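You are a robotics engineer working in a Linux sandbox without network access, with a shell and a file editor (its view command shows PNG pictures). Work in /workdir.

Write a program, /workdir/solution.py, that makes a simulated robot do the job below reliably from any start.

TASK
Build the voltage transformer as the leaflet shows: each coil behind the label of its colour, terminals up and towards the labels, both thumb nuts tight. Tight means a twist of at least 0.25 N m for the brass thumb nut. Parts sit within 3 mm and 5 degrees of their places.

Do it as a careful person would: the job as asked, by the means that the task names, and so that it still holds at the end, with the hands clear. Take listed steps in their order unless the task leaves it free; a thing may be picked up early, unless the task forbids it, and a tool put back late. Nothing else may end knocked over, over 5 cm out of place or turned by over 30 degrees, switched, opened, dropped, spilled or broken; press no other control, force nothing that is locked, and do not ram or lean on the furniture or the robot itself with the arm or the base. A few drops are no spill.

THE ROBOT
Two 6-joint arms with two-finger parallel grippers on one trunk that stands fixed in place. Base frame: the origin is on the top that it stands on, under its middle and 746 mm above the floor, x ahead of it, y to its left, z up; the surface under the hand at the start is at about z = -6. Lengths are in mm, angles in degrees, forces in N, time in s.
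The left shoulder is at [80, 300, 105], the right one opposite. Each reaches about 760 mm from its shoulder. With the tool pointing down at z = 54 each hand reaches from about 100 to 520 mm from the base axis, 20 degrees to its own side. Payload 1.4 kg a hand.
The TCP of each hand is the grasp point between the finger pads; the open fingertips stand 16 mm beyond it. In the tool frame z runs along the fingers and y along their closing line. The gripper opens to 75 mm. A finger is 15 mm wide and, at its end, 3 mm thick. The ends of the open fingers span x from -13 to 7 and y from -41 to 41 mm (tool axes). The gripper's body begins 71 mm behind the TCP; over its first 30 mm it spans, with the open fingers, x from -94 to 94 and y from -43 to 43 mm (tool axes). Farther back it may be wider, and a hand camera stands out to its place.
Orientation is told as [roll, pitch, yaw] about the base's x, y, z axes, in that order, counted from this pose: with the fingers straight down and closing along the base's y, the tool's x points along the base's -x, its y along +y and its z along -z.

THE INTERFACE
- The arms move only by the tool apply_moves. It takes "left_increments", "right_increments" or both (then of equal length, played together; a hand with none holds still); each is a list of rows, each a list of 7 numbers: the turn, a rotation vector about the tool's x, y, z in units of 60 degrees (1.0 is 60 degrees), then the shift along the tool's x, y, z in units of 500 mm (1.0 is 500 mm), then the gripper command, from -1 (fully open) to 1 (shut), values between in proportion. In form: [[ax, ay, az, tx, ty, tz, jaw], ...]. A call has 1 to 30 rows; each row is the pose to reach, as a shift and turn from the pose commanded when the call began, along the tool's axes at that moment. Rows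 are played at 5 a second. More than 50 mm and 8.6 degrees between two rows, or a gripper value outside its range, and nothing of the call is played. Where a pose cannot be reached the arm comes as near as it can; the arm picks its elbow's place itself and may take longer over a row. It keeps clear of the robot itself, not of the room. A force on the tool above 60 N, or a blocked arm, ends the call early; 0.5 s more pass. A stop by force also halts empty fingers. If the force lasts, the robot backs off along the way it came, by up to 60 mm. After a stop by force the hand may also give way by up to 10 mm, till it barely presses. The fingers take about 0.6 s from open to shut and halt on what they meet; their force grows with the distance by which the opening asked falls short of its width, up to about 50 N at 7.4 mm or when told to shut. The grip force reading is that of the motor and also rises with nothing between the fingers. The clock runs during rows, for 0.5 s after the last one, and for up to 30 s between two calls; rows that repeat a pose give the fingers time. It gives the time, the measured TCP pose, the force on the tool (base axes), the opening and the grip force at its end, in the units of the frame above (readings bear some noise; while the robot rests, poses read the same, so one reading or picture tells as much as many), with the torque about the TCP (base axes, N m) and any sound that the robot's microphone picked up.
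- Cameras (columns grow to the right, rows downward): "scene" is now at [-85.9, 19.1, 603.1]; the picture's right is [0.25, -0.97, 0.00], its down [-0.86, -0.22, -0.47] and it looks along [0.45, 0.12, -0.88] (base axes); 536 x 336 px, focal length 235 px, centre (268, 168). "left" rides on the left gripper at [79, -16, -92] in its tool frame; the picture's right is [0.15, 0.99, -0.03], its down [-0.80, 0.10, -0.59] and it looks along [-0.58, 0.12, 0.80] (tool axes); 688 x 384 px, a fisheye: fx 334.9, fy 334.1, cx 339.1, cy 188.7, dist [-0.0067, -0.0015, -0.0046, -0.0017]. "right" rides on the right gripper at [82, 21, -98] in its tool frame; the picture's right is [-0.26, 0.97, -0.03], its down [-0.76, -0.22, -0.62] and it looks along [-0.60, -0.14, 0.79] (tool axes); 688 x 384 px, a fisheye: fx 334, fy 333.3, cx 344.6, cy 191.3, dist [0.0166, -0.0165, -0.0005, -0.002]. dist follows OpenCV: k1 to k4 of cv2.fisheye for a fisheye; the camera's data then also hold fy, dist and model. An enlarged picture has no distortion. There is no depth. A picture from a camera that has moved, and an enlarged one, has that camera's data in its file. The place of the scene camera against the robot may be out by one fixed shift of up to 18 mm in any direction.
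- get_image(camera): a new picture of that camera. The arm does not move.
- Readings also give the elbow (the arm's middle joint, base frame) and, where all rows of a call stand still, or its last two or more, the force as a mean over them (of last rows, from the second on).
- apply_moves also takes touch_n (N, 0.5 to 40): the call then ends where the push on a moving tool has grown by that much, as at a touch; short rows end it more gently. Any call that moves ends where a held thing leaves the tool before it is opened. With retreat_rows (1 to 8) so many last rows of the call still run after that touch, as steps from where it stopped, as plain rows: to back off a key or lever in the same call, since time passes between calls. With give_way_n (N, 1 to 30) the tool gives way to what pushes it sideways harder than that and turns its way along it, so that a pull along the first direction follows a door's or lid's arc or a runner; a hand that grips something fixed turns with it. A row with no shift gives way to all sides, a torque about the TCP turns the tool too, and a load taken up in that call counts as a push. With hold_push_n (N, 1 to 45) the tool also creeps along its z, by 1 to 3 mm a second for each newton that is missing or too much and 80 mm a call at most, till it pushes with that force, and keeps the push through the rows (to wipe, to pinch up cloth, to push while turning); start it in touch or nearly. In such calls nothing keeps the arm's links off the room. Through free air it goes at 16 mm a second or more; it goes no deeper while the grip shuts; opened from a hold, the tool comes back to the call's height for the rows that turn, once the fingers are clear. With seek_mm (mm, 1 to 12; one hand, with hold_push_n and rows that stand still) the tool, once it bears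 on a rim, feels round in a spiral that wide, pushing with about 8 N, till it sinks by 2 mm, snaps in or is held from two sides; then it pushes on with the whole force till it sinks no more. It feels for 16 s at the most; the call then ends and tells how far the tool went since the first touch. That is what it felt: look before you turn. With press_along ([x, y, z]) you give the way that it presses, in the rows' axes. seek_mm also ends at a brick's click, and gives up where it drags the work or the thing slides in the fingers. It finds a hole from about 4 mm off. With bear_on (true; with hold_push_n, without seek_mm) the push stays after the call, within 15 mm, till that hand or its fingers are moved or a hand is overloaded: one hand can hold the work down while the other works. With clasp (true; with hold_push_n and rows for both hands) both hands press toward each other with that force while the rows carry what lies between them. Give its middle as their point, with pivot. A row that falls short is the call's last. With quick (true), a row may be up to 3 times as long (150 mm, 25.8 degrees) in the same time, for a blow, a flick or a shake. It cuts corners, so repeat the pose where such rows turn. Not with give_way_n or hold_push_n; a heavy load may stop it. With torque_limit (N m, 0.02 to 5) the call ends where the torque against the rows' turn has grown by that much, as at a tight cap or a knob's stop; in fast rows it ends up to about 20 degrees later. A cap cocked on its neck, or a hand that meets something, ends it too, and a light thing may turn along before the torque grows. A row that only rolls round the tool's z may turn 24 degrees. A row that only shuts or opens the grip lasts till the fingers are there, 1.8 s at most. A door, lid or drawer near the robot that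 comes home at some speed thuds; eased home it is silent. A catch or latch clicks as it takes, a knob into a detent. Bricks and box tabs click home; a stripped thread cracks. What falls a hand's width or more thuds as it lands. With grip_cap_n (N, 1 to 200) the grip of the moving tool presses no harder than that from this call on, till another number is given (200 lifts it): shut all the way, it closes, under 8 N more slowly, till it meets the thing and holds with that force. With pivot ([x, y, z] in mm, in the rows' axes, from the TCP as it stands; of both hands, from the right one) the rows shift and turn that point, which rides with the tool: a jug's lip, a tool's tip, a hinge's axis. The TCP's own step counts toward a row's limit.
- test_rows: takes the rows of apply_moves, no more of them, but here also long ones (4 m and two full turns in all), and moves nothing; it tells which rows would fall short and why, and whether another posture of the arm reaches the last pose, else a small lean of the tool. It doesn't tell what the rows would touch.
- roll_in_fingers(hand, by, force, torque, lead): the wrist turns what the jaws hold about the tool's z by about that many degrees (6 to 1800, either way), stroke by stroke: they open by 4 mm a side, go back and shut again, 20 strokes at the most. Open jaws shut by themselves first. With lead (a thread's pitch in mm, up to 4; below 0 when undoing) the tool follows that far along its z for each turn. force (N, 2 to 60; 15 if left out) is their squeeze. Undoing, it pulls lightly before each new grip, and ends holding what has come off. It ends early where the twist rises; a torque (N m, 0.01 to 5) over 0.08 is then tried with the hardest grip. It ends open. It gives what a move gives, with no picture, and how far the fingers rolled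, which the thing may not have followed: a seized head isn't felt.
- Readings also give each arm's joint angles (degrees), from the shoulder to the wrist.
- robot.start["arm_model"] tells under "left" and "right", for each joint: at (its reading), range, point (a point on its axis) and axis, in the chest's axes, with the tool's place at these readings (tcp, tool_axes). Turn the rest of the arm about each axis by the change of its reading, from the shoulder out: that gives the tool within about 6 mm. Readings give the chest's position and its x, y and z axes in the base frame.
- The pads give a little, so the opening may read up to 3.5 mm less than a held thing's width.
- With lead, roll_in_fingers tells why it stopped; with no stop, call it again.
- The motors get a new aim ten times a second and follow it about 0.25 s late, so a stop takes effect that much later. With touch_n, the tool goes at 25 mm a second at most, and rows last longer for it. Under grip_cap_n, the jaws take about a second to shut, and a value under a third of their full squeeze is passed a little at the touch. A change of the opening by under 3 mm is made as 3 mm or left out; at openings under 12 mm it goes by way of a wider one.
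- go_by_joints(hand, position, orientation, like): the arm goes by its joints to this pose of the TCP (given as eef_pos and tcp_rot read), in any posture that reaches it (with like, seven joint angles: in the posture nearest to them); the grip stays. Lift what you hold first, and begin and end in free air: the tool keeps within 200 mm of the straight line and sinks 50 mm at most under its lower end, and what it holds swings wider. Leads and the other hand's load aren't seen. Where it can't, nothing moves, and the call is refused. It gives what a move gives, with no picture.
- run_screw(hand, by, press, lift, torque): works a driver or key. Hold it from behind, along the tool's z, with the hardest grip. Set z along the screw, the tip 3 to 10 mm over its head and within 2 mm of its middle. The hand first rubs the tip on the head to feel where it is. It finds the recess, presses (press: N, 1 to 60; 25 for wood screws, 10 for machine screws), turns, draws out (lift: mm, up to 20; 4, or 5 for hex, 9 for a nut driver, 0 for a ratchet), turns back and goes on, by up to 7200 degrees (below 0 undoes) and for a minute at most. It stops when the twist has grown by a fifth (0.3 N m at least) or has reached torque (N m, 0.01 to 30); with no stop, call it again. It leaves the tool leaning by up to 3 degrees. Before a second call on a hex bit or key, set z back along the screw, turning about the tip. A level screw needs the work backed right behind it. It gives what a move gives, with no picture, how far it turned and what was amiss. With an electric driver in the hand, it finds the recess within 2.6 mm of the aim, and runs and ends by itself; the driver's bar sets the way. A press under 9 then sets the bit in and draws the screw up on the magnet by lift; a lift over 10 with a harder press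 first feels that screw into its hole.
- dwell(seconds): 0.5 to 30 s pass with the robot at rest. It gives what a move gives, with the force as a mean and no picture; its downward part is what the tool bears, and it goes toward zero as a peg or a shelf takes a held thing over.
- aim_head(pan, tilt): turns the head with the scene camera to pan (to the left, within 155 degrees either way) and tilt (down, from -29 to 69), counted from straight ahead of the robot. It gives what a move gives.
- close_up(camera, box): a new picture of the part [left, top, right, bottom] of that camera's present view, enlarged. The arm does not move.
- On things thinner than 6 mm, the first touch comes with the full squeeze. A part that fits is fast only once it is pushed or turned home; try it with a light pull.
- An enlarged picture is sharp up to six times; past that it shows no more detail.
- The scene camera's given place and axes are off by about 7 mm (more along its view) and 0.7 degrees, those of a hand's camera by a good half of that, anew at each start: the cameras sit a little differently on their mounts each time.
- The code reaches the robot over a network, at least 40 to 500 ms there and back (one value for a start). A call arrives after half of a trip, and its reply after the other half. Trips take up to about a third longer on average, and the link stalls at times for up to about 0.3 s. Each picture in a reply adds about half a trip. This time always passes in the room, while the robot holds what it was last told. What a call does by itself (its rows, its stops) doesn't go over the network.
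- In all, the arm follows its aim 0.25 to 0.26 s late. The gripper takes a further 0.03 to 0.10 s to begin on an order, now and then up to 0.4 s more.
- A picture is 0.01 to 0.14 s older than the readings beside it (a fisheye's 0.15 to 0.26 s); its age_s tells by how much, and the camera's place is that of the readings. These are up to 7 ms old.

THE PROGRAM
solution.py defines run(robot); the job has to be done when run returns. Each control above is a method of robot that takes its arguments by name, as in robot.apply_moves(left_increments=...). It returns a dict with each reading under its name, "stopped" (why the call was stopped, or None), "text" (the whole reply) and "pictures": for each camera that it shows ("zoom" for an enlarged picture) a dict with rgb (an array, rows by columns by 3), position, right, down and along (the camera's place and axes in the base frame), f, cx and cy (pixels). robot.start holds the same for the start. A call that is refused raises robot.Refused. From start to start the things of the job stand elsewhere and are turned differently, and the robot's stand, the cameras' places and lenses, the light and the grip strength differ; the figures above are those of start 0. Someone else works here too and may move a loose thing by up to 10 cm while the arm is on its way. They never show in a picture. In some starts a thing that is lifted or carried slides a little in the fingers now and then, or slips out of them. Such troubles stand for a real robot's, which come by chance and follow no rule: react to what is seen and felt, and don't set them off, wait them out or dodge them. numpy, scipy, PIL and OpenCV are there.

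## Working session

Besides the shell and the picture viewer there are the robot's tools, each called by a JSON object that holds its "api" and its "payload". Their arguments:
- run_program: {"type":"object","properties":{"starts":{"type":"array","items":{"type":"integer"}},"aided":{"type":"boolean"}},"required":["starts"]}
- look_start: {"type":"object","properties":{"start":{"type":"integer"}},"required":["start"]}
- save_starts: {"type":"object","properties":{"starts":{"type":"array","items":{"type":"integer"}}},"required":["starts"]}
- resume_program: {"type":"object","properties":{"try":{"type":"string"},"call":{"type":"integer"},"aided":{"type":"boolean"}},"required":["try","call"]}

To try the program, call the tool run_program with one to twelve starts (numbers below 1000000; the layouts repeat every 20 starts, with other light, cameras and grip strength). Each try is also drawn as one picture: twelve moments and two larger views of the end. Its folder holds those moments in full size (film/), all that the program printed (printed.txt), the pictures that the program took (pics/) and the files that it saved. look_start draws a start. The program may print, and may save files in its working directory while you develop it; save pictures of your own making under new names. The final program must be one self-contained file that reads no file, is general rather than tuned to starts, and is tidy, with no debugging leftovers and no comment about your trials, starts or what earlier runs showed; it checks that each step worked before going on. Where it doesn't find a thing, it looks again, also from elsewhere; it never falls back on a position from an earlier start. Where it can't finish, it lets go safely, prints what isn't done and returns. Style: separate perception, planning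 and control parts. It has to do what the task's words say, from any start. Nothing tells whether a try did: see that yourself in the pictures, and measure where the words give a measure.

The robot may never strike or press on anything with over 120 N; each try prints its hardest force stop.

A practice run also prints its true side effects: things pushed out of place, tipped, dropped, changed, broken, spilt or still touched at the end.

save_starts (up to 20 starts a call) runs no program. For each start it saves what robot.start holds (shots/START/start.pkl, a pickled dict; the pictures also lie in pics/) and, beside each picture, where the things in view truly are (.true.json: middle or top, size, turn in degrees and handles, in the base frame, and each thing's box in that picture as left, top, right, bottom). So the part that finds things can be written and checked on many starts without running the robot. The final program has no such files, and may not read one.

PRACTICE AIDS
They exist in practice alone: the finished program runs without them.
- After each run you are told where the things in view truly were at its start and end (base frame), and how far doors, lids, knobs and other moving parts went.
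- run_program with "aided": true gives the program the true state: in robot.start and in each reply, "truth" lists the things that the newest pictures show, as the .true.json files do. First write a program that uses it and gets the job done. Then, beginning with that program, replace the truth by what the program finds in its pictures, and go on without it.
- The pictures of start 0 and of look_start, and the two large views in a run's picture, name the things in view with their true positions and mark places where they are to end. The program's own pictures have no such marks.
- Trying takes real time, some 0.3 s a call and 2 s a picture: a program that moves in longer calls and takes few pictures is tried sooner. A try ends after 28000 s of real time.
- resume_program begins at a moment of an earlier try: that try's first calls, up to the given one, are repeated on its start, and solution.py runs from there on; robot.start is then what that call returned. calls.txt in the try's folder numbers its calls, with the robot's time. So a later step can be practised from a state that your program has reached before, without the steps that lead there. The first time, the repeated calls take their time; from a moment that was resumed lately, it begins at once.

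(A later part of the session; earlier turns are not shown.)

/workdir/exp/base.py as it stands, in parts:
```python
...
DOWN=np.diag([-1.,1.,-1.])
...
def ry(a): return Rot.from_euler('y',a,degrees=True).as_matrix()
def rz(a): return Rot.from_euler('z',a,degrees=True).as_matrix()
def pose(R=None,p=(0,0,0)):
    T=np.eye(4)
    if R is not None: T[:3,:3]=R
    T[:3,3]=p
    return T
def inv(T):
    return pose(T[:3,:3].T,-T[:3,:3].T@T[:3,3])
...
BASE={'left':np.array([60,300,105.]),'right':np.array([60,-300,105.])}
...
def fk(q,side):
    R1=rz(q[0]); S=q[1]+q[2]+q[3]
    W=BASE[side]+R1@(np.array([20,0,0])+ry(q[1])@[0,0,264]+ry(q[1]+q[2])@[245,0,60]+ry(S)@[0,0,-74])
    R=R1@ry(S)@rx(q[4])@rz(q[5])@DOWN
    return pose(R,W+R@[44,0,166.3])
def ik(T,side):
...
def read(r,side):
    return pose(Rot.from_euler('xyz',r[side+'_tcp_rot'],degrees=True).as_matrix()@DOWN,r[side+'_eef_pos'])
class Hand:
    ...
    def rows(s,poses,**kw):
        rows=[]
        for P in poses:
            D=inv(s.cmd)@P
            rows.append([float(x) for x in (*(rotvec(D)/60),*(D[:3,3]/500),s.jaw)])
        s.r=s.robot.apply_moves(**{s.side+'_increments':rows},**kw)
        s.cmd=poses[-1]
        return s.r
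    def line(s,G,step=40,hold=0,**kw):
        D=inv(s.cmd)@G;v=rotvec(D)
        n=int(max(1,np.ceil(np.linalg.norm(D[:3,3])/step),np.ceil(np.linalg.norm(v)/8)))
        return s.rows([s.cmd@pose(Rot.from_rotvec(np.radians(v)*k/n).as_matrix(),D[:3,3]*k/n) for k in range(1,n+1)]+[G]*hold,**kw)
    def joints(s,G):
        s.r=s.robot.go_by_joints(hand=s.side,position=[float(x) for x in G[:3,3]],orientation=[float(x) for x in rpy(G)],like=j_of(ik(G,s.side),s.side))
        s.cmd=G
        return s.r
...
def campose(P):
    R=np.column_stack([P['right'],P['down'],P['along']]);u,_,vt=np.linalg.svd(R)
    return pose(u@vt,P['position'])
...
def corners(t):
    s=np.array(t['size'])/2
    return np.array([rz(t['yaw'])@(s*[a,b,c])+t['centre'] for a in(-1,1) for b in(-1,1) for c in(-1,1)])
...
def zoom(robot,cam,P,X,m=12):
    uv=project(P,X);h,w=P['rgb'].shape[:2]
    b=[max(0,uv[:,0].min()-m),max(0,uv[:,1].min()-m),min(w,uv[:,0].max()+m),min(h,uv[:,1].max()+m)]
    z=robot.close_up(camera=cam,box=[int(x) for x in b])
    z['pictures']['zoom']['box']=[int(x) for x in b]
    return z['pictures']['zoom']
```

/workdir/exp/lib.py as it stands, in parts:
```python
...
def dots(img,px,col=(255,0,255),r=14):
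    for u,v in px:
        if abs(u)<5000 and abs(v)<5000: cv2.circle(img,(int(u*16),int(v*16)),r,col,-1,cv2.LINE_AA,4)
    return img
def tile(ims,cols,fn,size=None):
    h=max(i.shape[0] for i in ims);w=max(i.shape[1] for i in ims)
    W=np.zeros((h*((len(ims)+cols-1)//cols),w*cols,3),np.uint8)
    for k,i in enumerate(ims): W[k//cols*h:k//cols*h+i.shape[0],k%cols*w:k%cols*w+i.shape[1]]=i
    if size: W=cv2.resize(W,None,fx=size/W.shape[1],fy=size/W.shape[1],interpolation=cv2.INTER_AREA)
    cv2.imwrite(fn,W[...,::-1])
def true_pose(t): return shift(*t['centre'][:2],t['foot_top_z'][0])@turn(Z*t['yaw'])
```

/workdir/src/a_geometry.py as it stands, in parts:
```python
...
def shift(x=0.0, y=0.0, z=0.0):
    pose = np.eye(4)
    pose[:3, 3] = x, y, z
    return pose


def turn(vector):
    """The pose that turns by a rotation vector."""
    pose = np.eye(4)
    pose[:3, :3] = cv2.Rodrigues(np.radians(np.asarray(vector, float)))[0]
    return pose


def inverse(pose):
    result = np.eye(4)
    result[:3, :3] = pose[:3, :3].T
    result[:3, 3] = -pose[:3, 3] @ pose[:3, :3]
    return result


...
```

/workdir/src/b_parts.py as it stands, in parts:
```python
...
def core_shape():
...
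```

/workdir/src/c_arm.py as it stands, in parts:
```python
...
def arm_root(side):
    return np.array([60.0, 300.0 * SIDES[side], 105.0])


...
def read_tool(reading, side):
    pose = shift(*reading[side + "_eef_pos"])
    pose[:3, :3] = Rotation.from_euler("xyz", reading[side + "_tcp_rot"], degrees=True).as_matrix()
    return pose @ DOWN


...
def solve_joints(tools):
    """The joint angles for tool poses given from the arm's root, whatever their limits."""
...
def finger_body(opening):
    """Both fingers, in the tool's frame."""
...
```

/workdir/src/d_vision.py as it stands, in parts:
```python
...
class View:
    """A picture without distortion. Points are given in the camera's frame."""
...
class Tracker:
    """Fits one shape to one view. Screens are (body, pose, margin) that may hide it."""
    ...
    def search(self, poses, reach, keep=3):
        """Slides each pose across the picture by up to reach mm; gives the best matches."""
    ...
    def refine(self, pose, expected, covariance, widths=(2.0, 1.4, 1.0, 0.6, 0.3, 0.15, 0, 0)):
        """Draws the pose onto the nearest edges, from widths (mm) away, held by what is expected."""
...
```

```bash
cd /workdir && cat exp/base.py exp/lib.py exp/cal.py exp/e5.py; cat /tmp/a.py; cat mont.py
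```

```text
import math, pickle, time
import numpy as np, cv2
from scipy.spatial.transform import Rotation as Rot
np.set_printoptions(precision=1,suppress=True,linewidth=200)
DOWN=np.diag([-1.,1.,-1.])
def rx(a): return Rot.from_euler('x',a,degrees=True).as_matrix()
def ry(a): return Rot.from_euler('y',a,degrees=True).as_matrix()
def rz(a): return Rot.from_euler('z',a,degrees=True).as_matrix()
def pose(R=None,p=(0,0,0)):
    T=np.eye(4)
    if R is not None: T[:3,:3]=R
    T[:3,3]=p
    return T
def inv(T):
    return pose(T[:3,:3].T,-T[:3,:3].T@T[:3,3])
def rotvec(R): return np.degrees(Rot.from_matrix(R[:3,:3]).as_rotvec())
def rpy(T): return Rot.from_matrix(T[:3,:3]@DOWN).as_euler('xyz',degrees=True)
def fmt(T): return f"{T[:3,3]} {rpy(T)}"
BASE={'left':np.array([60,300,105.]),'right':np.array([60,-300,105.])}
def q_of(r,side):
    j=r[side+'_joint angles']; s=1 if side=='left' else -1
    return np.array([-s*j[0],j[1],j[3]-90,j[4]-90,s*(j[5]-90),s*j[6]])
def j_of(q,side):
    s=1 if side=='left' else -1
    return [float(x) for x in (-s*q[0],q[1],0,q[2]+90,q[3]+90,s*q[4]+90,s*q[5])]
def fk(q,side):
    R1=rz(q[0]); S=q[1]+q[2]+q[3]
    W=BASE[side]+R1@(np.array([20,0,0])+ry(q[1])@[0,0,264]+ry(q[1]+q[2])@[245,0,60]+ry(S)@[0,0,-74])
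    R=R1@ry(S)@rx(q[4])@rz(q[5])@DOWN
    return pose(R,W+R@[44,0,166.3])
def ik(T,side):
    R=T[:3,:3];W=T[:3,3]-R@[44,0,166.3]-BASE[side]
    a1=math.degrees(math.atan2(W[1],W[0]))
    S,a5,a6=Rot.from_matrix(rz(-a1)@R@DOWN).as_euler('YXZ',degrees=True)
    P=rz(-a1)@W-[20,0,0]+ry(S)@[0,0,74]
    d=math.hypot(P[0],P[2]);L1=264;L2=math.hypot(245,60)
    if d>L1+L2: return None
    a2=math.degrees(math.atan2(P[0],P[2])-math.acos((L1*L1+d*d-L2*L2)/(2*L1*d)))
    bend=180-math.degrees(math.acos((L1*L1+L2*L2-d*d)/(2*L1*L2)))
    a3=bend-math.degrees(math.atan2(245,60))
    return np.array([a1,a2,a3,S-a2-a3,a5,a6])
def read(r,side):
    return pose(Rot.from_euler('xyz',r[side+'_tcp_rot'],degrees=True).as_matrix()@DOWN,r[side+'_eef_pos'])
class Hand:
    def __init__(s,robot,side):
        s.robot=robot;s.side=side;s.r=robot.start;s.cmd=read(s.r,side);s.jaw=-1
    @property
    def T(s): return read(s.r,s.side)
    def rows(s,poses,**kw):
        rows=[]
        for P in poses:
            D=inv(s.cmd)@P
            rows.append([float(x) for x in (*(rotvec(D)/60),*(D[:3,3]/500),s.jaw)])
        s.r=s.robot.apply_moves(**{s.side+'_increments':rows},**kw)
        s.cmd=poses[-1]
        return s.r
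    def line(s,G,step=40,hold=0,**kw):
        D=inv(s.cmd)@G;v=rotvec(D)
        n=int(max(1,np.ceil(np.linalg.norm(D[:3,3])/step),np.ceil(np.linalg.norm(v)/8)))
        return s.rows([s.cmd@pose(Rot.from_rotvec(np.radians(v)*k/n).as_matrix(),D[:3,3]*k/n) for k in range(1,n+1)]+[G]*hold,**kw)
    def joints(s,G):
        s.r=s.robot.go_by_joints(hand=s.side,position=[float(x) for x in G[:3,3]],orientation=[float(x) for x in rpy(G)],like=j_of(ik(G,s.side),s.side))
        s.cmd=G
        return s.r
    def show(s,tag=''):
        qc=ik(s.cmd,s.side);q=q_of(s.r,s.side)
        print(tag,'t',s.r['time_s'],'read',fmt(s.T),'err',s.T[:3,3]-s.cmd[:3,3],'dq',np.array2string(q-qc,precision=2) if qc is not None else None,'F',s.r[s.side+'_wrist_force'],'w',s.r[s.side+'_grip_width'],s.r['stopped'] or '')
def campose(P):
    R=np.column_stack([P['right'],P['down'],P['along']]);u,_,vt=np.linalg.svd(R)
    return pose(u@vt,P['position'])
def project(P,X,T=None):
    T=campose(P) if T is None else T
    c=(np.atleast_2d(X)-T[:3,3])@T[:3,:3]
    if P.get('model')=='fisheye':
        r=np.hypot(c[:,0],c[:,1]);th=np.arctan2(r,c[:,2]);k=P['dist']
        td=th*(1+k[0]*th**2+k[1]*th**4+k[2]*th**6+k[3]*th**8);xy=c[:,:2]*(td/np.maximum(r,1e-9))[:,None]
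    else: xy=c[:,:2]/c[:,2:]
    return xy*[P['f'],P.get('fy',P['f'])]+[P['cx'],P['cy']]
def corners(t):
    s=np.array(t['size'])/2
    return np.array([rz(t['yaw'])@(s*[a,b,c])+t['centre'] for a in(-1,1) for b in(-1,1) for c in(-1,1)])
LIM=np.array([[-148,148],[-88,118],[-74,85],[-178,-2],[-88,88],[-118,118]])
def ok(q,m=2): return q is not None and (q>LIM[:,0]+m).all() and (q<LIM[:,1]-m).all()
def zoom(robot,cam,P,X,m=12):
    uv=project(P,X);h,w=P['rgb'].shape[:2]
    b=[max(0,uv[:,0].min()-m),max(0,uv[:,1].min()-m),min(w,uv[:,0].max()+m),min(h,uv[:,1].max()+m)]
    z=robot.close_up(camera=cam,box=[int(x) for x in b])
    z['pictures']['zoom']['box']=[int(x) for x in b]
    return z['pictures']['zoom']
import sys,pickle,glob,time,os
for f in sorted(glob.glob('/workdir/src/*.py')): exec(compile(open(f).read(),f,'exec'))
np.set_printoptions(precision=2,suppress=True,linewidth=200)
def dots(img,px,col=(255,0,255),r=14):
    for u,v in px:
        if abs(u)<5000 and abs(v)<5000: cv2.circle(img,(int(u*16),int(v*16)),r,col,-1,cv2.LINE_AA,4)
    return img
def tile(ims,cols,fn,size=None):
    h=max(i.shape[0] for i in ims);w=max(i.shape[1] for i in ims)
    W=np.zeros((h*((len(ims)+cols-1)//cols),w*cols,3),np.uint8)
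    for k,i in enumerate(ims): W[k//cols*h:k//cols*h+i.shape[0],k%cols*w:k%cols*w+i.shape[1]]=i
    if size: W=cv2.resize(W,None,fx=size/W.shape[1],fy=size/W.shape[1],interpolation=cv2.INTER_AREA)
    cv2.imwrite(fn,W[...,::-1])
def true_pose(t): return shift(*t['centre'][:2],t['foot_top_z'][0])@turn(Z*t['yaw'])
import sys,pickle
for f in ('a_geometry','b_parts','d_vision'): exec(open(f'src/{f}.py').read())
sys.path.insert(0,'exp'); import base
from scipy.optimize import least_squares
np.set_printoptions(precision=2,suppress=True,linewidth=200)
SH={'transformer core':core_shape(),'pressboard collar':collar_shape(),'red coil':coil_shape(),'blue coil':coil_shape(),'iron yoke':beam_shape(49,14,26),'clamp bar':beam_shape(56,13,9),'brass thumb nut':nut_shape()}
log=sum((pickle.load(open(f'runs/{r}/log.pkl','rb')) for r in sys.argv[1:]),[])
obs=[]
for e in log:
    if e['name'] not in SH or e['side']=='scene': continue
    t=e['truth'];v=View(e['Z']);W=shift(*t['centre'][:2],t['foot_top_z'][0])@turn(Z*t['yaw'])
    T0=inverse(v.told_pose)@W;tr=Tracker(v,SH[e['name']])
    cov=np.diag([5,5,5,20,20,20.])**2
    c=tr.search([shift(*(T0[:3,3]*k))@T0@turn(Z*a) for a in (-6,-3,0,3,6) for k in(-.04,0,.04)],35,5)
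    f=max((tr.refine(x,T0,cov,(3,3,2,2,1.4,1,1,.6,.6,.3,.3,0,0)) for x in c),key=lambda f:f.support)
    if f.support<.75: print('low',e['name'],f.support); continue
    obs.append(dict(side=e['side'],key=(e['name'],tuple(t['centre'])),W=W,f=f,q=base.q_of(e['r'],e['side']),M=inverse(base.read(e['r'],e['side']))@v.told_pose,dq=(base.q_of(e['r'],e['side'])-base.ik(e['cmd'],e['side'])) if 'cmd' in e else np.zeros(6),F=e['r'][e['side']+'_wrist_force']))
keys=sorted({o['key'] for o in obs})
def grav(q):
    a,b,c=np.radians(np.cumsum(q[1:4]));d=np.radians(q[4])
    w=-np.sin(c)*(0.4+0.6*np.cos(d)); f=np.cos(b-0.24)+0.3*w
    return np.array([0,f+1.5*np.sin(a),f,w,-np.sin(d)*np.cos(c),0])
for use in ('cam','cam off','cam base','cam off base','cam off grav base','cam off grav gain base','cam off grav lash base','cam off grav sgn base'):
    def res(x,raw=False):
        out=[]
        for o in obs:
            p=x[:30] if o['side']=='left' else x[30:60];k=60+3*keys.index(o['key'])
            q=o['q']+p[:6]*('off' in use)+p[12:18]*grav(o['q'])*('grav' in use)+p[24:30]*(o['q']/100*('gain' in use)+np.tanh(o['dq']/.2)*('lash' in use)+np.tanh(grav(o['q'])/.05)*('sgn' in use))
            B=shift(*base.BASE[o['side']]);B=B@from_twist(p[18:24]*('base' in use))@inverse(B)
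            C=B@base.fk(q,o['side'])@o['M']@from_twist(p[6:12])
            d=to_twist(inverse(o['f'].pose)@inverse(C)@o['W']@from_twist([0,0,x[k],x[k+1],x[k+2],0]))
            if 'nut' in o['key'][0]: d[2]=0
            out.append(d if raw else d/np.sqrt(np.diag(np.linalg.inv(o['f'].information+1e-2*np.eye(6)))+np.array([.1,.1,.1,.4,.4,.4])**2))
        if raw: return np.array(out)
        sg=np.r_[[3]*6,[3]*3,[6]*3,[2]*6,[1]*3,[3]*3,[1]*6]
        return np.r_[np.ravel(out),x[:30]/sg,x[30:60]/sg,x[60:]/.3]
    r=least_squares(res,np.zeros(60+3*len(keys)),max_nfev=6);R=res(r.x,True)
    print(use,len(obs),'cost',round(r.cost),'rms',R.std(0))
    if use in('cam off grav sgn base',):
        for p in (r.x[:30],r.x[30:60]): print('   ',*p.reshape(5,6))
def run(robot):
    out=dict(start=robot.start,tiles={},fingers={})
    h,w=robot.start['pictures']['scene']['rgb'].shape[:2]
    for n in (2,4):
        out['tiles'][n]=[robot.close_up(camera='scene',box=[i*w//n,j*h//n,(i+1)*w//n,(j+1)*h//n])['pictures']['zoom'] for j in range(n) for i in range(n)]
    for s in ('left','right'):
        T=read(robot.start,s)
        out['fingers'][s]=zoom(robot,s,robot.start['pictures'][s],[(T@[0,y,z,1])[:3] for y in(-50,50) for z in (25,-30)],0)
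    pickle.dump(out,open('log.pkl','wb'))
import json,pickle,os,sys
ab={'transformer core':'CORE','pressboard collar':'col','red coil':'red','blue coil':'blu','iron yoke':'yoke','clamp bar':'bar','brass thumb nut':'nut','transformer leaflet':'LEAF'}
sizes=set()
for s in map(int,sys.argv[1:]):
    if not os.path.exists(f'shots/{s}/start.pkl'): continue
    o=[]
    for t in json.load(open(f'shots/{s}/pics/000_scene.true.json'))['things']:
        o.append('%s(%d,%d,%d%s)'%(ab.get(t['name'],t['name']),*t['centre'][:2],t['yaw'],'' if t['tilt']==0 else ' T%d'%t['tilt']))
        sizes.add((t['name'],tuple(t['size'])))
    print(s,t['foot_top_z'][0],' '.join(o))
print(sizes)
import sys
from PIL import Image, ImageDraw
out=sys.argv[1]; cols=int(sys.argv[2]); fs=sys.argv[3:]
ims=[Image.open(f).convert('RGB') for f in fs]
w=max(i.width for i in ims);h=max(i.height for i in ims)
W=Image.new('RGB',(w*cols,h*((len(ims)+cols-1)//cols)))
for k,i in enumerate(ims):
    ImageDraw.Draw(i).text((2,2),fs[k].split('/')[-1],fill=(255,255,0))
    W.paste(i,(k%cols*w,k//cols*h))
W.save(out)
```

```bash
cd /workdir && python3 /tmp/a.py 0 1 2 3 4 5 6 7 8 9 10 11 12 13 14 15 16 18 19; ls start0/pics runs/006_start11/pics | head -50; cat shots/11/pics/000_scene.true.json | head -60
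```

```text
0 -6.0 CORE(281,62,142) col(575,327,-91) red(143,-97,-111) col(87,101,-153) blu(454,105,-15) yoke(441,237,-80) bar(-2,163,-172) nut(330,165,63) nut(55,-106,36) LEAF(482,-98,-141)
1 -8.0 CORE(180,-166,85) col(283,148,-67) red(430,58,-110) col(382,-49,175) blu(424,-181,110) yoke(91,-67,97) bar(540,-415,-34) nut(413,225,-115) nut(290,-372,41) LEAF(590,-112,-88)
2 0.0 CORE(405,-216,10) col(209,-292,-168) red(521,-313,-56) col(587,-426,-135) blu(318,-88,148) yoke(148,-149,63) bar(389,-514,-141) nut(87,14,77) nut(688,-352,-53) LEAF(576,-68,-47)
3 0.0 CORE(296,-214,-49) col(154,54,117) red(534,-231,8) col(253,-337,-157) blu(240,-24,-17) yoke(436,-131,-9) bar(427,-397,129) nut(75,-87,-101) nut(585,-396,55) LEAF(526,-7,-39)
4 -4.0 CORE(206,213,74) col(393,-173,-73) red(390,243,165) col(267,-115,31) blu(454,-29,-98) yoke(364,94,44) bar(141,-186,-57) nut(330,486,75) nut(422,85,132) LEAF(618,54,-100)
5 -6.0 CORE(426,-184,-33) col(111,-134,-74) red(571,-283,175) col(256,-331,-64) blu(308,-5,-19) yoke(226,70,60) bar(505,-400,19) nut(119,72,178) nut(776,-347,61) LEAF(562,8,-33)
6 -5.0 CORE(215,43,2) col(170,185,156) red(320,159,-118) col(391,38,-158) blu(329,-185,-91) yoke(418,290,67) bar(223,-265,122) nut(222,271,139) nut(292,-375,-21) LEAF(607,103,-90)
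7 -4.0 CORE(150,91,85) col(342,169,-12) red(299,268,174) col(287,-270,-47) blu(349,60,-75) yoke(320,360,-4) bar(337,-90,-82) nut(277,441,110) nut(300,-203,-67) LEAF(553,135,-91)
8 -3.0 CORE(368,-202,144) col(243,70,51) red(496,-371,-22) col(419,-579,51) blu(202,-103,-61) yoke(350,-2,97) bar(672,-408,-166) nut(93,16,-124) nut(570,-539,90) LEAF(573,-10,-47)
9 -4.0 CORE(385,-202,-39) col(454,-112,91) red(174,-83,8) col(282,-447,-103) blu(491,-319,-11) yoke(227,-278,12) bar(686,-213,-134) nut(247,51,-40) nut(579,-155,8) LEAF(530,54,-39)
10 -4.0 CORE(284,-348,-57) col(197,86,91) red(539,-296,131) col(478,-235,145) blu(398,-169,99) yoke(191,-114,-58) bar(487,-469,27) nut(261,23,-82) nut(695,-355,-1) LEAF(605,-6,-47)
11 -10.0 CORE(204,51,87) col(454,409,-152) red(336,148,51) col(153,-134,-65) blu(371,-184,-138) yoke(465,133,60) bar(229,-395,147) nut(303,284,-5) nut(371,-254,-30) LEAF(602,-15,-94)
12 -4.0 CORE(627,12,-18) col(632,-183,112) red(273,-37,-179) col(147,-161,133) blu(458,-228,140) yoke(655,-331,148) bar(344,-150,72) nut(760,-167,-92) nut(91,32,-90) LEAF(368,-410,169)
13 -3.0 CORE(341,34,-149) col(276,171,-164) red(406,237,-120) col(133,83,-58) blu(258,-107,19) yoke(655,255,45) bar(96,-100,-50) nut(536,439,-54) nut(208,-148,55) LEAF(519,-98,-120)
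14 -5.0 CORE(381,43,-154) col(564,173,26) red(175,51,-112) col(245,-69,-20) blu(454,296,-5) yoke(201,271,-61) bar(86,-163,-35) nut(608,405,13) nut(94,-54,-68) LEAF(536,-83,-133)
15 -9.0 CORE(419,75,26) col(726,298,19) red(593,84,-138) col(268,207,123) blu(269,-24,-128) yoke(365,289,-101) bar(149,0,-6) nut(715,135,-163) nut(193,-55,-16) LEAF(504,-132,-164)
16 -10.0 CORE(398,171,-77) col(253,10,4) red(604,186,-30) col(368,3,111) blu(189,165,-116) yoke(-6,158,-30) bar(448,-28,-127) nut(37,75,6) nut(778,289,28) LEAF(356,406,13)
18 -10.0 CORE(296,215,-177) col(199,354,-34) red(291,47,-91) col(379,-14,156) blu(455,204,-106) yoke(365,488,-83) bar(199,-173,-4) nut(490,376,-38) nut(291,-125,163) LEAF(637,232,-99)
19 -10.0 CORE(210,196,-139) col(461,414,-165) red(433,105,180) col(303,28,148) blu(520,240,-152) yoke(354,433,-47) bar(461,-3,6) nut(224,-134,-25) LEAF(652,106,-100)
{('transformer leaflet', (420.0, 193.0, 265.0)), ('pressboard collar', (54.0, 54.0, 9.0)), ('transformer core', (190.0, 110.0, 150.0)), ('clamp bar', (112.0, 26.0, 9.0)), ('brass thumb nut', (26.0, 26.0, 13.0)), ('iron yoke', (98.0, 28.0, 26.0)), ('blue coil', (56.0, 56.0, 62.0)), ('red coil', (56.0, 56.0, 62.0))}
runs/006_start11/pics:
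000_left.json
000_left.png
000_right.json
000_right.png
000_scene.json
000_scene.png
004_left.json
004_left.png
005_zoom.json
005_zoom.png
009_left.json
009_left.png
010_zoom.json
010_zoom.png
017_right.json
017_right.png
019_zoom.json
019_zoom.png
022_right.json
022_right.png
023_zoom.json
023_zoom.png
027_right.json
027_right.png
028_zoom.json
028_zoom.png
031_right.json
031_right.png
033_zoom.json
033_zoom.png
036_right.json
036_right.png
037_zoom.json
037_zoom.png
041_right.json
041_right.png
042_zoom.json
042_zoom.png
049_right.json
049_right.png
050_zoom.json
050_zoom.png
054_right.json
054_right.png
055_zoom.json
055_zoom.png
059_right.json
059_right.png
060_zoom.json
{"time_s": 0.0, "things": [{"name": "transformer core", "centre": [204.0, 51.0, 65.0], "size": [190.0, 110.0, 150.0], "yaw": 87.0, "tilt": 0, "foot_top_z": [-10.0, 140.0], "box": [201, 170, 281, 224]}, {"name": "pressboard collar", "centre": [454.0, 409.0, -5.0], "size": [54.0, 54.0, 9.0], "yaw": -152.0, "tilt": 0, "foot_top_z": [-10.0, -1.0], "box": [114, 114, 138, 134]}, {"name": "red coil", "centre": [336.0, 148.0, 21.0], "size": [56.0, 56.0, 62.0], "yaw": 51.0, "tilt": 0, "foot_top_z": [-10.0, 52.0], "box": [191, 135, 224, 170]}, {"name": "pressboard collar", "centre": [153.0, -134.0, -5.0], "size": [54.0, 54.0, 9.0], "yaw": -65.0, "tilt": 0, "foot_top_z": [-10.0, -1.0], "box": [304, 206, 335, 235]}, {"name": "blue coil", "centre": [371.0, -184.0, 21.0], "size": [56.0, 56.0, 62.0], "yaw": -138.0, "tilt": 0, "foot_top_z": [-10.0, 52.0], "box": [315, 125, 347, 159]}, {"name": "iron yoke", "centre": [465.0, 133.0, 3.0], "size": [98.0, 28.0, 26.0], "yaw": 60.0, "tilt": 0, "foot_top_z": [-10.0, 16.0], "box": [202, 107, 235, 131]}, {"name": "clamp bar", "centre": [229.0, -395.0, -5.0], "size": [112.0,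 26.0, 9.0], "yaw": 147.0, "tilt": 0, "foot_top_z": [-10.0, -1.0], "box": [405, 173, 423, 207]}, {"name": "brass thumb nut", "centre": [303.0, 284.0, -3.0], "size": [26.0, 26.0, 13.0], "yaw": -5.0, "tilt": 0, "foot_top_z": [-10.0, 3.0], "box": [151, 162, 162, 172]}, {"name": "brass thumb nut", "centre": [371.0, -254.0, -3.0], "size": [26.0, 26.0, 13.0], "yaw": -30.0, "tilt": 0, "foot_top_z": [-10.0, 3.0], "box": [349, 141, 359, 150]}, {"name": "transformer leaflet", "centre": [602.0, -15.0, 123.0], "size": [420.0, 193.0, 265.0], "yaw": -94.0, "tilt": 0, "foot_top_z": [-10.0, 256.0], "box": [189, 0, 353, 115]}]}
```

View /workdir/start0/pics/000_scene.png

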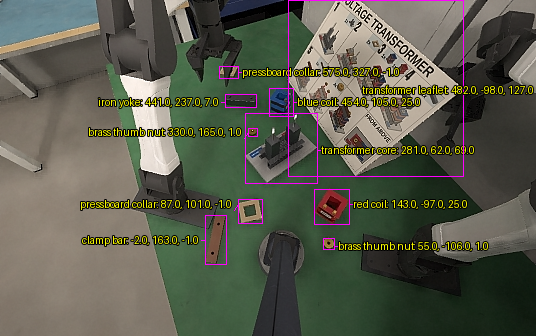

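```bash
cd /workdir && ls runs/006_start11/pics/*.png | wc -l; ls runs/006_start11/film runs/006_start11; python3 mont.py /tmp/m.png 2 start0/pics/000_left.png start0/pics/000_right.png runs/006_start11/pics/004_left.png runs/006_start11/pics/017_right.png; cat exp/e3.py
```

```text
36
runs/006_start11:
calls.txt
film
film.png
log.pkl
pics
printed.txt
solution.py

runs/006_start11/film:
00_0s.png
01_11s.png
02_16s.png
03_27s.png
04_38s.png
05_44s.png
06_56s.png
07_62s.png
08_72s.png
09_82s.png
10_87s.png
11_88s.png
def run(robot):
    log=[]
    th=robot.start['truth']
    H={s:Hand(robot,s) for s in ('left','right')}
    mount={s:inv(H[s].T)@campose(robot.start['pictures'][s]) for s in H}
    def look(side,t,dist,yaw,tilt):
        h=H[side]
        R=rz(yaw)@ry(-tilt)@DOWN
        C=pose(R)@mount[side]
        d=C[:3,:3]@[0,-0.1,0.995]
        G=pose(R,np.array(t['centre'])-d*dist-C[:3,3])
        q=ik(G,side)
        if not ok(q): print('skip',t['name'],yaw,tilt,q,fmt(G)); return
        try: h.joints(G)
        except robot.Refused as e: print(e); return
        h.line(G,hold=2)
        P=robot.get_image(camera=side)['pictures'][side]
        Z=zoom(robot,side,P,corners(t),0)
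        print(t['name'],fmt(G),Z['box'],Z['f'],Z['cx'],Z['cy'])
        log.append(dict(name=t['name'],truth=t,side=side,r=h.r,P=P,Z=Z))
    core=th[0]
    H['left'].line(pose(ry(-25)@DOWN,[380,290,230]))
    for yaw,tilt in ((-60,20),(-90,25),(-120,35),(-90,50),(-60,45)):
        look('left',core,320,yaw,tilt)
    H['left'].joints(pose(ry(-25)@DOWN,[380,290,230]))
    H['right'].line(pose(ry(-25)@DOWN,[380,-290,230]))
    for yaw,tilt in ((30,25),(60,20),(90,25),(120,40),(90,50),(60,45),(30,45)):
        look('right',core,320,yaw,tilt)
    H['right'].joints(pose(ry(-25)@DOWN,[380,-290,230]))
    # the left gripper as the right camera sees it
    h=H['left'];h.jaw=0
    g=H['right']; g.joints(pose(rz(90)@ry(-55)@DOWN,[330,-30,230]))
    for R in (rz(0)@ry(-30),rz(-90)@ry(-30),rz(-45)@ry(-30),rz(-90)@ry(-85),rz(0)@ry(-70)@rz(90),rz(0)@ry(-70)@rz(-90)):
        G=pose(R@DOWN,[360,110,180]); print(ik(G,'left'))
        try: h.joints(G); h.line(G,hold=3)
        except robot.Refused as e: print(e); continue
        S=robot.get_image(camera='right')['pictures']['right']
        log.append(dict(name='hand',side='right',r=h.r,P=S,Z=zoom(robot,'right',S,[(G@[x,0,z,1])[:3] for x,z in ((0,20),(-90,-120),(100,-120))],10)))
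    g.joints(pose(ry(-25)@DOWN,[380,-290,230]))
    # is the core loose?
    C=pose(rz(87),[204,51,-10])
    h.jaw=-1
    G=pose(rz(-93)@ry(-15)@DOWN,(C@[33,0,85,1])[:3])
    h.joints(pose(p=[0,0,100])@G); h.line(h.cmd,hold=3); h.show()
    h.line(G,touch_n=15); h.show()
    robot.get_image(camera='left')
    h.jaw=1; h.line(G,hold=5); h.show(); print(h.r['text'][-200:])
    h.line(pose(p=[0,0,25])@G,step=5,hold=3); h.show('lift')
    print(robot.get_image(camera='scene')['truth'][0]);robot.get_image(camera='left')
    h.line(pose(p=[0,70,10])@G,step=5,hold=3); h.show('pull')
    print(robot.get_image(camera='scene')['truth'][0])
    h.line(pose(p=[0,70,0])@G,step=5,hold=3); h.show('down')
    h.jaw=-1;h.line(h.cmd,hold=3);h.line(pose(p=[0,70,100])@G)
    print(robot.get_image(camera='scene')['truth'][0])
    pickle.dump(log,open('log.pkl','wb'))
```

View /tmp/m.png

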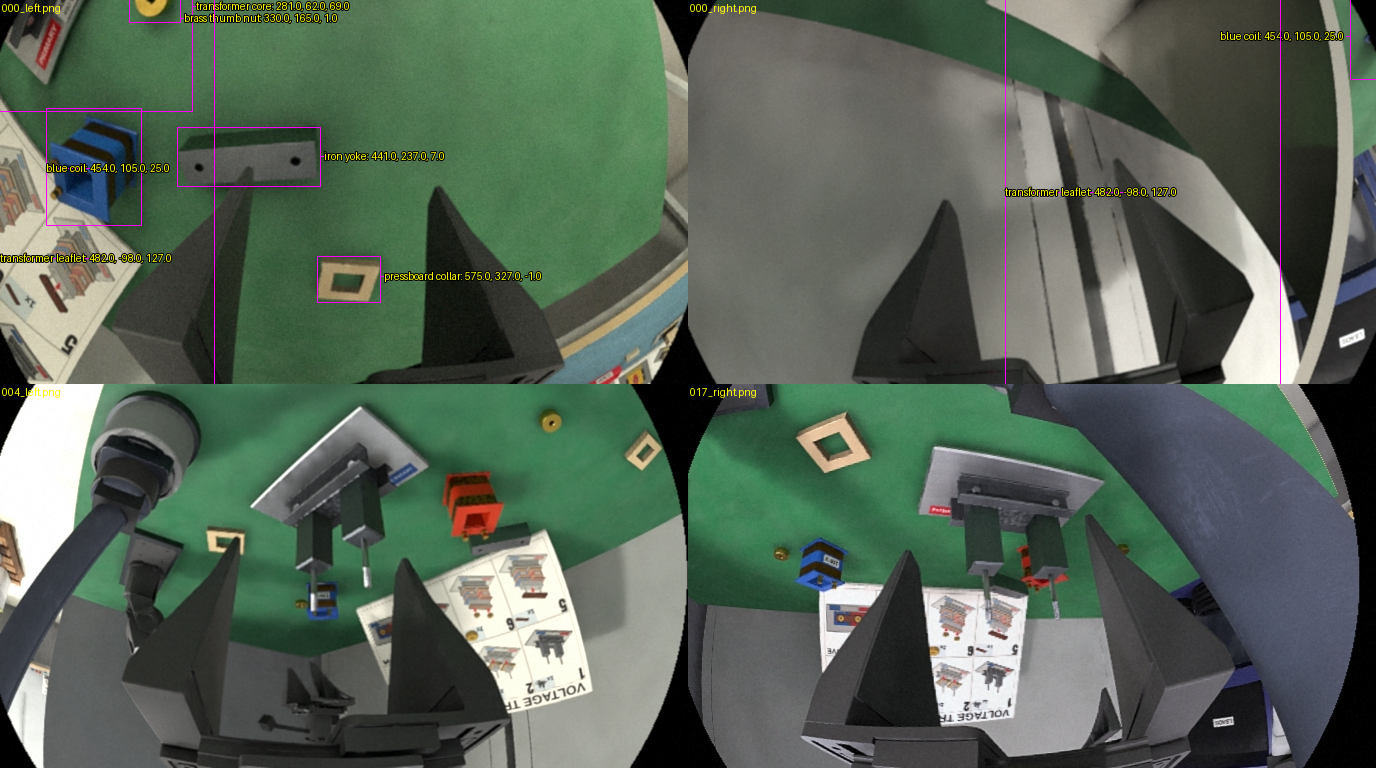

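```bash
cd /workdir && cat > exp/e6.py <<'EOF'
def run(robot):
    log=[];rng=np.random.default_rng(1)
    core=robot.start['truth'][0]
    H={s:Hand(robot,s) for s in ('left','right')}
    for side,h in H.items():
        sg=1 if side=='left' else -1
        mount=inv(h.T)@campose(robot.start['pictures'][side])
        home=pose(ry(-25)@DOWN,[330,300*sg,230]);h.line(home)
        d=np.array(core['centre'])-BASE[side];yaw=math.degrees(math.atan2(d[1],d[0]))
        G=pose(rz(yaw+(0 if side=='left' else 40))@ry(-28)@DOWN,[*core['centre'][:2],200])
        h.joints(G);q0=ik(G,side);print(q0)
        P=robot.get_image(camera=side)['pictures'][side]
        d=np.zeros(6);v=np.ones(6)
        for k in range(50):
            v=np.where(rng.random(6)<.15,-v,v);v=np.where(abs(d)>np.array([1,1,1,1.5,1.5,1.5]),-np.sign(d),v)
            d=d+v*rng.random(6)*np.array([.3,.5,.5,.8,.8,.8])
            h.rows([fk(q0+d,side)]*(1+k%3))
            r=h.r
            Z=zoom(robot,side,P,corners(core),0)
            r2=robot.dwell(seconds=.5)
            log.append(dict(side=side,truth=core,cmd=q0+d,r=r,r2=r2,Z=Z))
        h.joints(home)
    pickle.dump(log,open('log.pkl','wb'))
EOF
cat exp/base.py exp/e6.py > solution.py
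```

```text
(no output)
```

{"api": "run_program", "payload": {"starts": [6,31], "aided": true}}

```text
start 6: the program ran to its end; ended at 328 s after 308 calls; force stops 0; side effects: none; picture: runs/009_start6/film.png
truly, at the start (base frame, mm): transformer core middle [215.0, 43.0, 70.0], turned 2.0 degrees; pressboard collar middle [170.0, 185.0, 0.0], turned 156.0 degrees; red coil middle [320.0, 159.0, 26.0], turned -118.0 degrees; pressboard collar middle [391.0, 38.0, 0.0], turned -158.0 degrees; blue coil middle [329.0, -185.0, 26.0], turned -91.0 degrees; iron yoke middle [418.0, 290.0, 8.0], turned 67.0 degrees; clamp bar middle [223.0, -265.0, 0.0], turned 122.0 degrees; brass thumb nut middle [222.0, 271.0, 2.0], turned 139.0 degrees; brass thumb nut middle [292.0, -375.0, 2.0], turned -21.0 degrees; transformer leaflet middle [607.0, 103.0, 128.0], turned -90.0 degrees
truly, at the end (base frame, mm): transformer core middle [215.0, 43.0, 70.0], turned 2.0 degrees; pressboard collar middle [170.0, 185.0, 0.0], turned 156.0 degrees; red coil middle [320.0, 159.0, 26.0], turned -118.0 degrees; pressboard collar middle [391.0, 38.0, 0.0], turned -158.0 degrees; blue coil middle [329.0, -185.0, 26.0], turned -91.0 degrees; iron yoke middle [418.0, 290.0, 8.0], turned 67.0 degrees; clamp bar middle [223.0, -265.0, 0.0], turned 122.0 degrees; brass thumb nut middle [222.0, 271.0, 2.0], turned 139.0 degrees; brass thumb nut middle [292.0, -375.0, 2.0], turned -21.0 degrees; transformer leaflet middle [607.0, 103.0, 128.0], turned -90.0 degrees
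[-58.9  -8.1   6.6 -26.5   0.    0. ]
[ 61.5  13.1 -16.5 -17.5  19.1  40.6]

start 31: the program ran to its end; ended at 246 s after 308 calls; force stops 0; side effects: none; picture: runs/009_start31/film.png
truly, at the start (base frame, mm): transformer core middle [204.0, 51.0, 65.0], turned 87.0 degrees; pressboard collar middle [454.0, 409.0, -5.0], turned -152.0 degrees; red coil middle [336.0, 148.0, 21.0], turned 51.0 degrees; pressboard collar middle [153.0, -134.0, -5.0], turned -65.0 degrees; blue coil middle [371.0, -184.0, 21.0], turned -138.0 degrees; iron yoke middle [465.0, 133.0, 3.0], turned 60.0 degrees; clamp bar middle [229.0, -395.0, -5.0], turned 147.0 degrees; brass thumb nut middle [303.0, 284.0, -3.0], turned -5.0 degrees; brass thumb nut middle [371.0, -254.0, -3.0], turned -30.0 degrees; transformer leaflet middle [602.0, -15.0, 123.0], turned -94.0 degrees
truly, at the end (base frame, mm): transformer core middle [204.0, 51.0, 65.0], turned 87.0 degrees; pressboard collar middle [454.0, 409.0, -5.0], turned -152.0 degrees; red coil middle [336.0, 148.0, 21.0], turned 51.0 degrees; pressboard collar middle [153.0, -134.0, -5.0], turned -65.0 degrees; blue coil middle [371.0, -184.0, 21.0], turned -138.0 degrees; iron yoke middle [465.0, 133.0, 3.0], turned 60.0 degrees; clamp bar middle [229.0, -395.0, -5.0], turned 147.0 degrees; brass thumb nut middle [303.0, 284.0, -3.0], turned -5.0 degrees; brass thumb nut middle [371.0, -254.0, -3.0], turned -30.0 degrees; transformer leaflet middle [602.0, -15.0, 123.0], turned -94.0 degrees
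[-60.  -10.7   8.7 -26.    0.    0. ]
[ 63.6  13.8 -17.4 -17.3  19.1  40.6]
```

```bash
cd /workdir; python3 -c "import matplotlib; print(matplotlib.__version__)"; cat > exp/lash.py <<'EOF'
exec(open('/workdir/exp/lib.py').read())
S=core_shape();out=[]
for run in sys.argv[1:]:
    log=pickle.load(open(f'runs/{run}/log.pkl','rb'))
    for side in SIDES:
        L=[e for e in log if e['side']==side];T=None;rows=[]
        for e in L:
            v=View(e['Z']);W=true_pose(e['truth']);tool=read_tool(e['r2'],side);M=inverse(tool)@v.told_pose
            tr=Tracker(v,S,[(finger_body(75),inverse(M),4)])
            cov=np.diag([5,5,5,20,20,20.])**2
            if T is None:
                M0=M;T0=inverse(v.told_pose)@W
                c=tr.search([shift(*(T0[:3,3]*k))@T0@turn(Z*a) for a in (-6,-3,0,3,6) for k in(-.04,0,.04)],35,5)
            else: T0=inverse(v.told_pose)@T;c=[T0]
            f=max((tr.refine(x,T0,cov,(3,3,2,2,1.4,1,1,.6,.6,.3,.3,0,0)) for x in c),key=lambda f:f.support)
            T=v.told_pose@f.pose
            if not rows: Tref=T
            R=shift(*-arm_root(side))
            rows.append((e['cmd'],solve_joints(R@read_tool(e['r'],side)),solve_joints(R@tool),solve_joints(R@Tref@inverse(f.pose)@M0),np.r_[e['r2'][side+'_wrist_force'],e['r2'][side+'_moment']],[f.support]*6))
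        out.append(np.array(rows));print(run,side,np.array(rows)[:,5,0].min())
pickle.dump(out,open('/tmp/lash.pkl','wb'))
ims=[]
for A in out:
    for a,b in((0,2),(2,3)):
      for j in range(6):
        im=np.full((200,250,3),255,np.uint8);cv2.rectangle(im,(0,0),(249,199),(0,0,0))
        x=A[:,a,j]-A[:,a,j].mean();y=A[:,b,j]-A[:,a,j]
        for g in(-.5,0,.5): cv2.line(im,(0,int(100-g*100)),(250,int(100-g*100)),(200,200,200))
        p=np.c_[125+x*55,100-y*100]
        cv2.polylines(im,[(p*16).astype(np.int32)],False,(0,0,255) if a==0 else (255,0,0),1,cv2.LINE_AA,4);dots(im,p,(0,0,0),24)
        ims.append(im)
    print('late creep by hold',[np.abs(A[k::3,2]-A[k::3,1]).max(0) for k in range(3)])
tile(ims,6,'/tmp/m.png',1300)
EOF
python3 exp/lash.py 009_start6 009_start31
```

```text
009_start6 left 0.8643478260869565
009_start6 right 0.6874003189792663
009_start31 left 0.8464285714285714
009_start31 right 0.7362385321100917
late creep by hold [array([0.1 , 0.31, 0.34, 0.22, 0.11, 0.21]), array([0.17, 0.15, 0.08, 0.1 , 0.32, 0.22]), array([0.08, 0.06, 0.08, 0.12, 0.11, 0.24])]
late creep by hold [array([0.17, 0.26, 0.17, 0.13, 0.31, 0.38]), array([0.07, 0.05, 0.25, 0.29, 0.17, 0.23]), array([0.09, 0.14, 0.24, 0.37, 0.3 , 0.08])]
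late creep by hold [array([0.16, 0.2 , 0.21, 0.21, 0.38, 0.23]), array([0.12, 0.11, 0.1 , 0.06, 0.16, 0.31]), array([0.05, 0.06, 0.08, 0.12, 0.08, 0.17])]
late creep by hold [array([0.08, 0.14, 0.27, 0.43, 0.28, 0.16]), array([0.05, 0.18, 0.21, 0.18, 0.13, 0.1 ]), array([0.03, 0.08, 0.12, 0.01, 0.09, 0.07])]Traceback (most recent call last):
  File "<string>", line 1, in <module>
    import matplotlib; print(matplotlib.__version__)
    ^^^^^^^^^^^^^^^^^
ModuleNotFoundError: No module named 'matplotlib'
```

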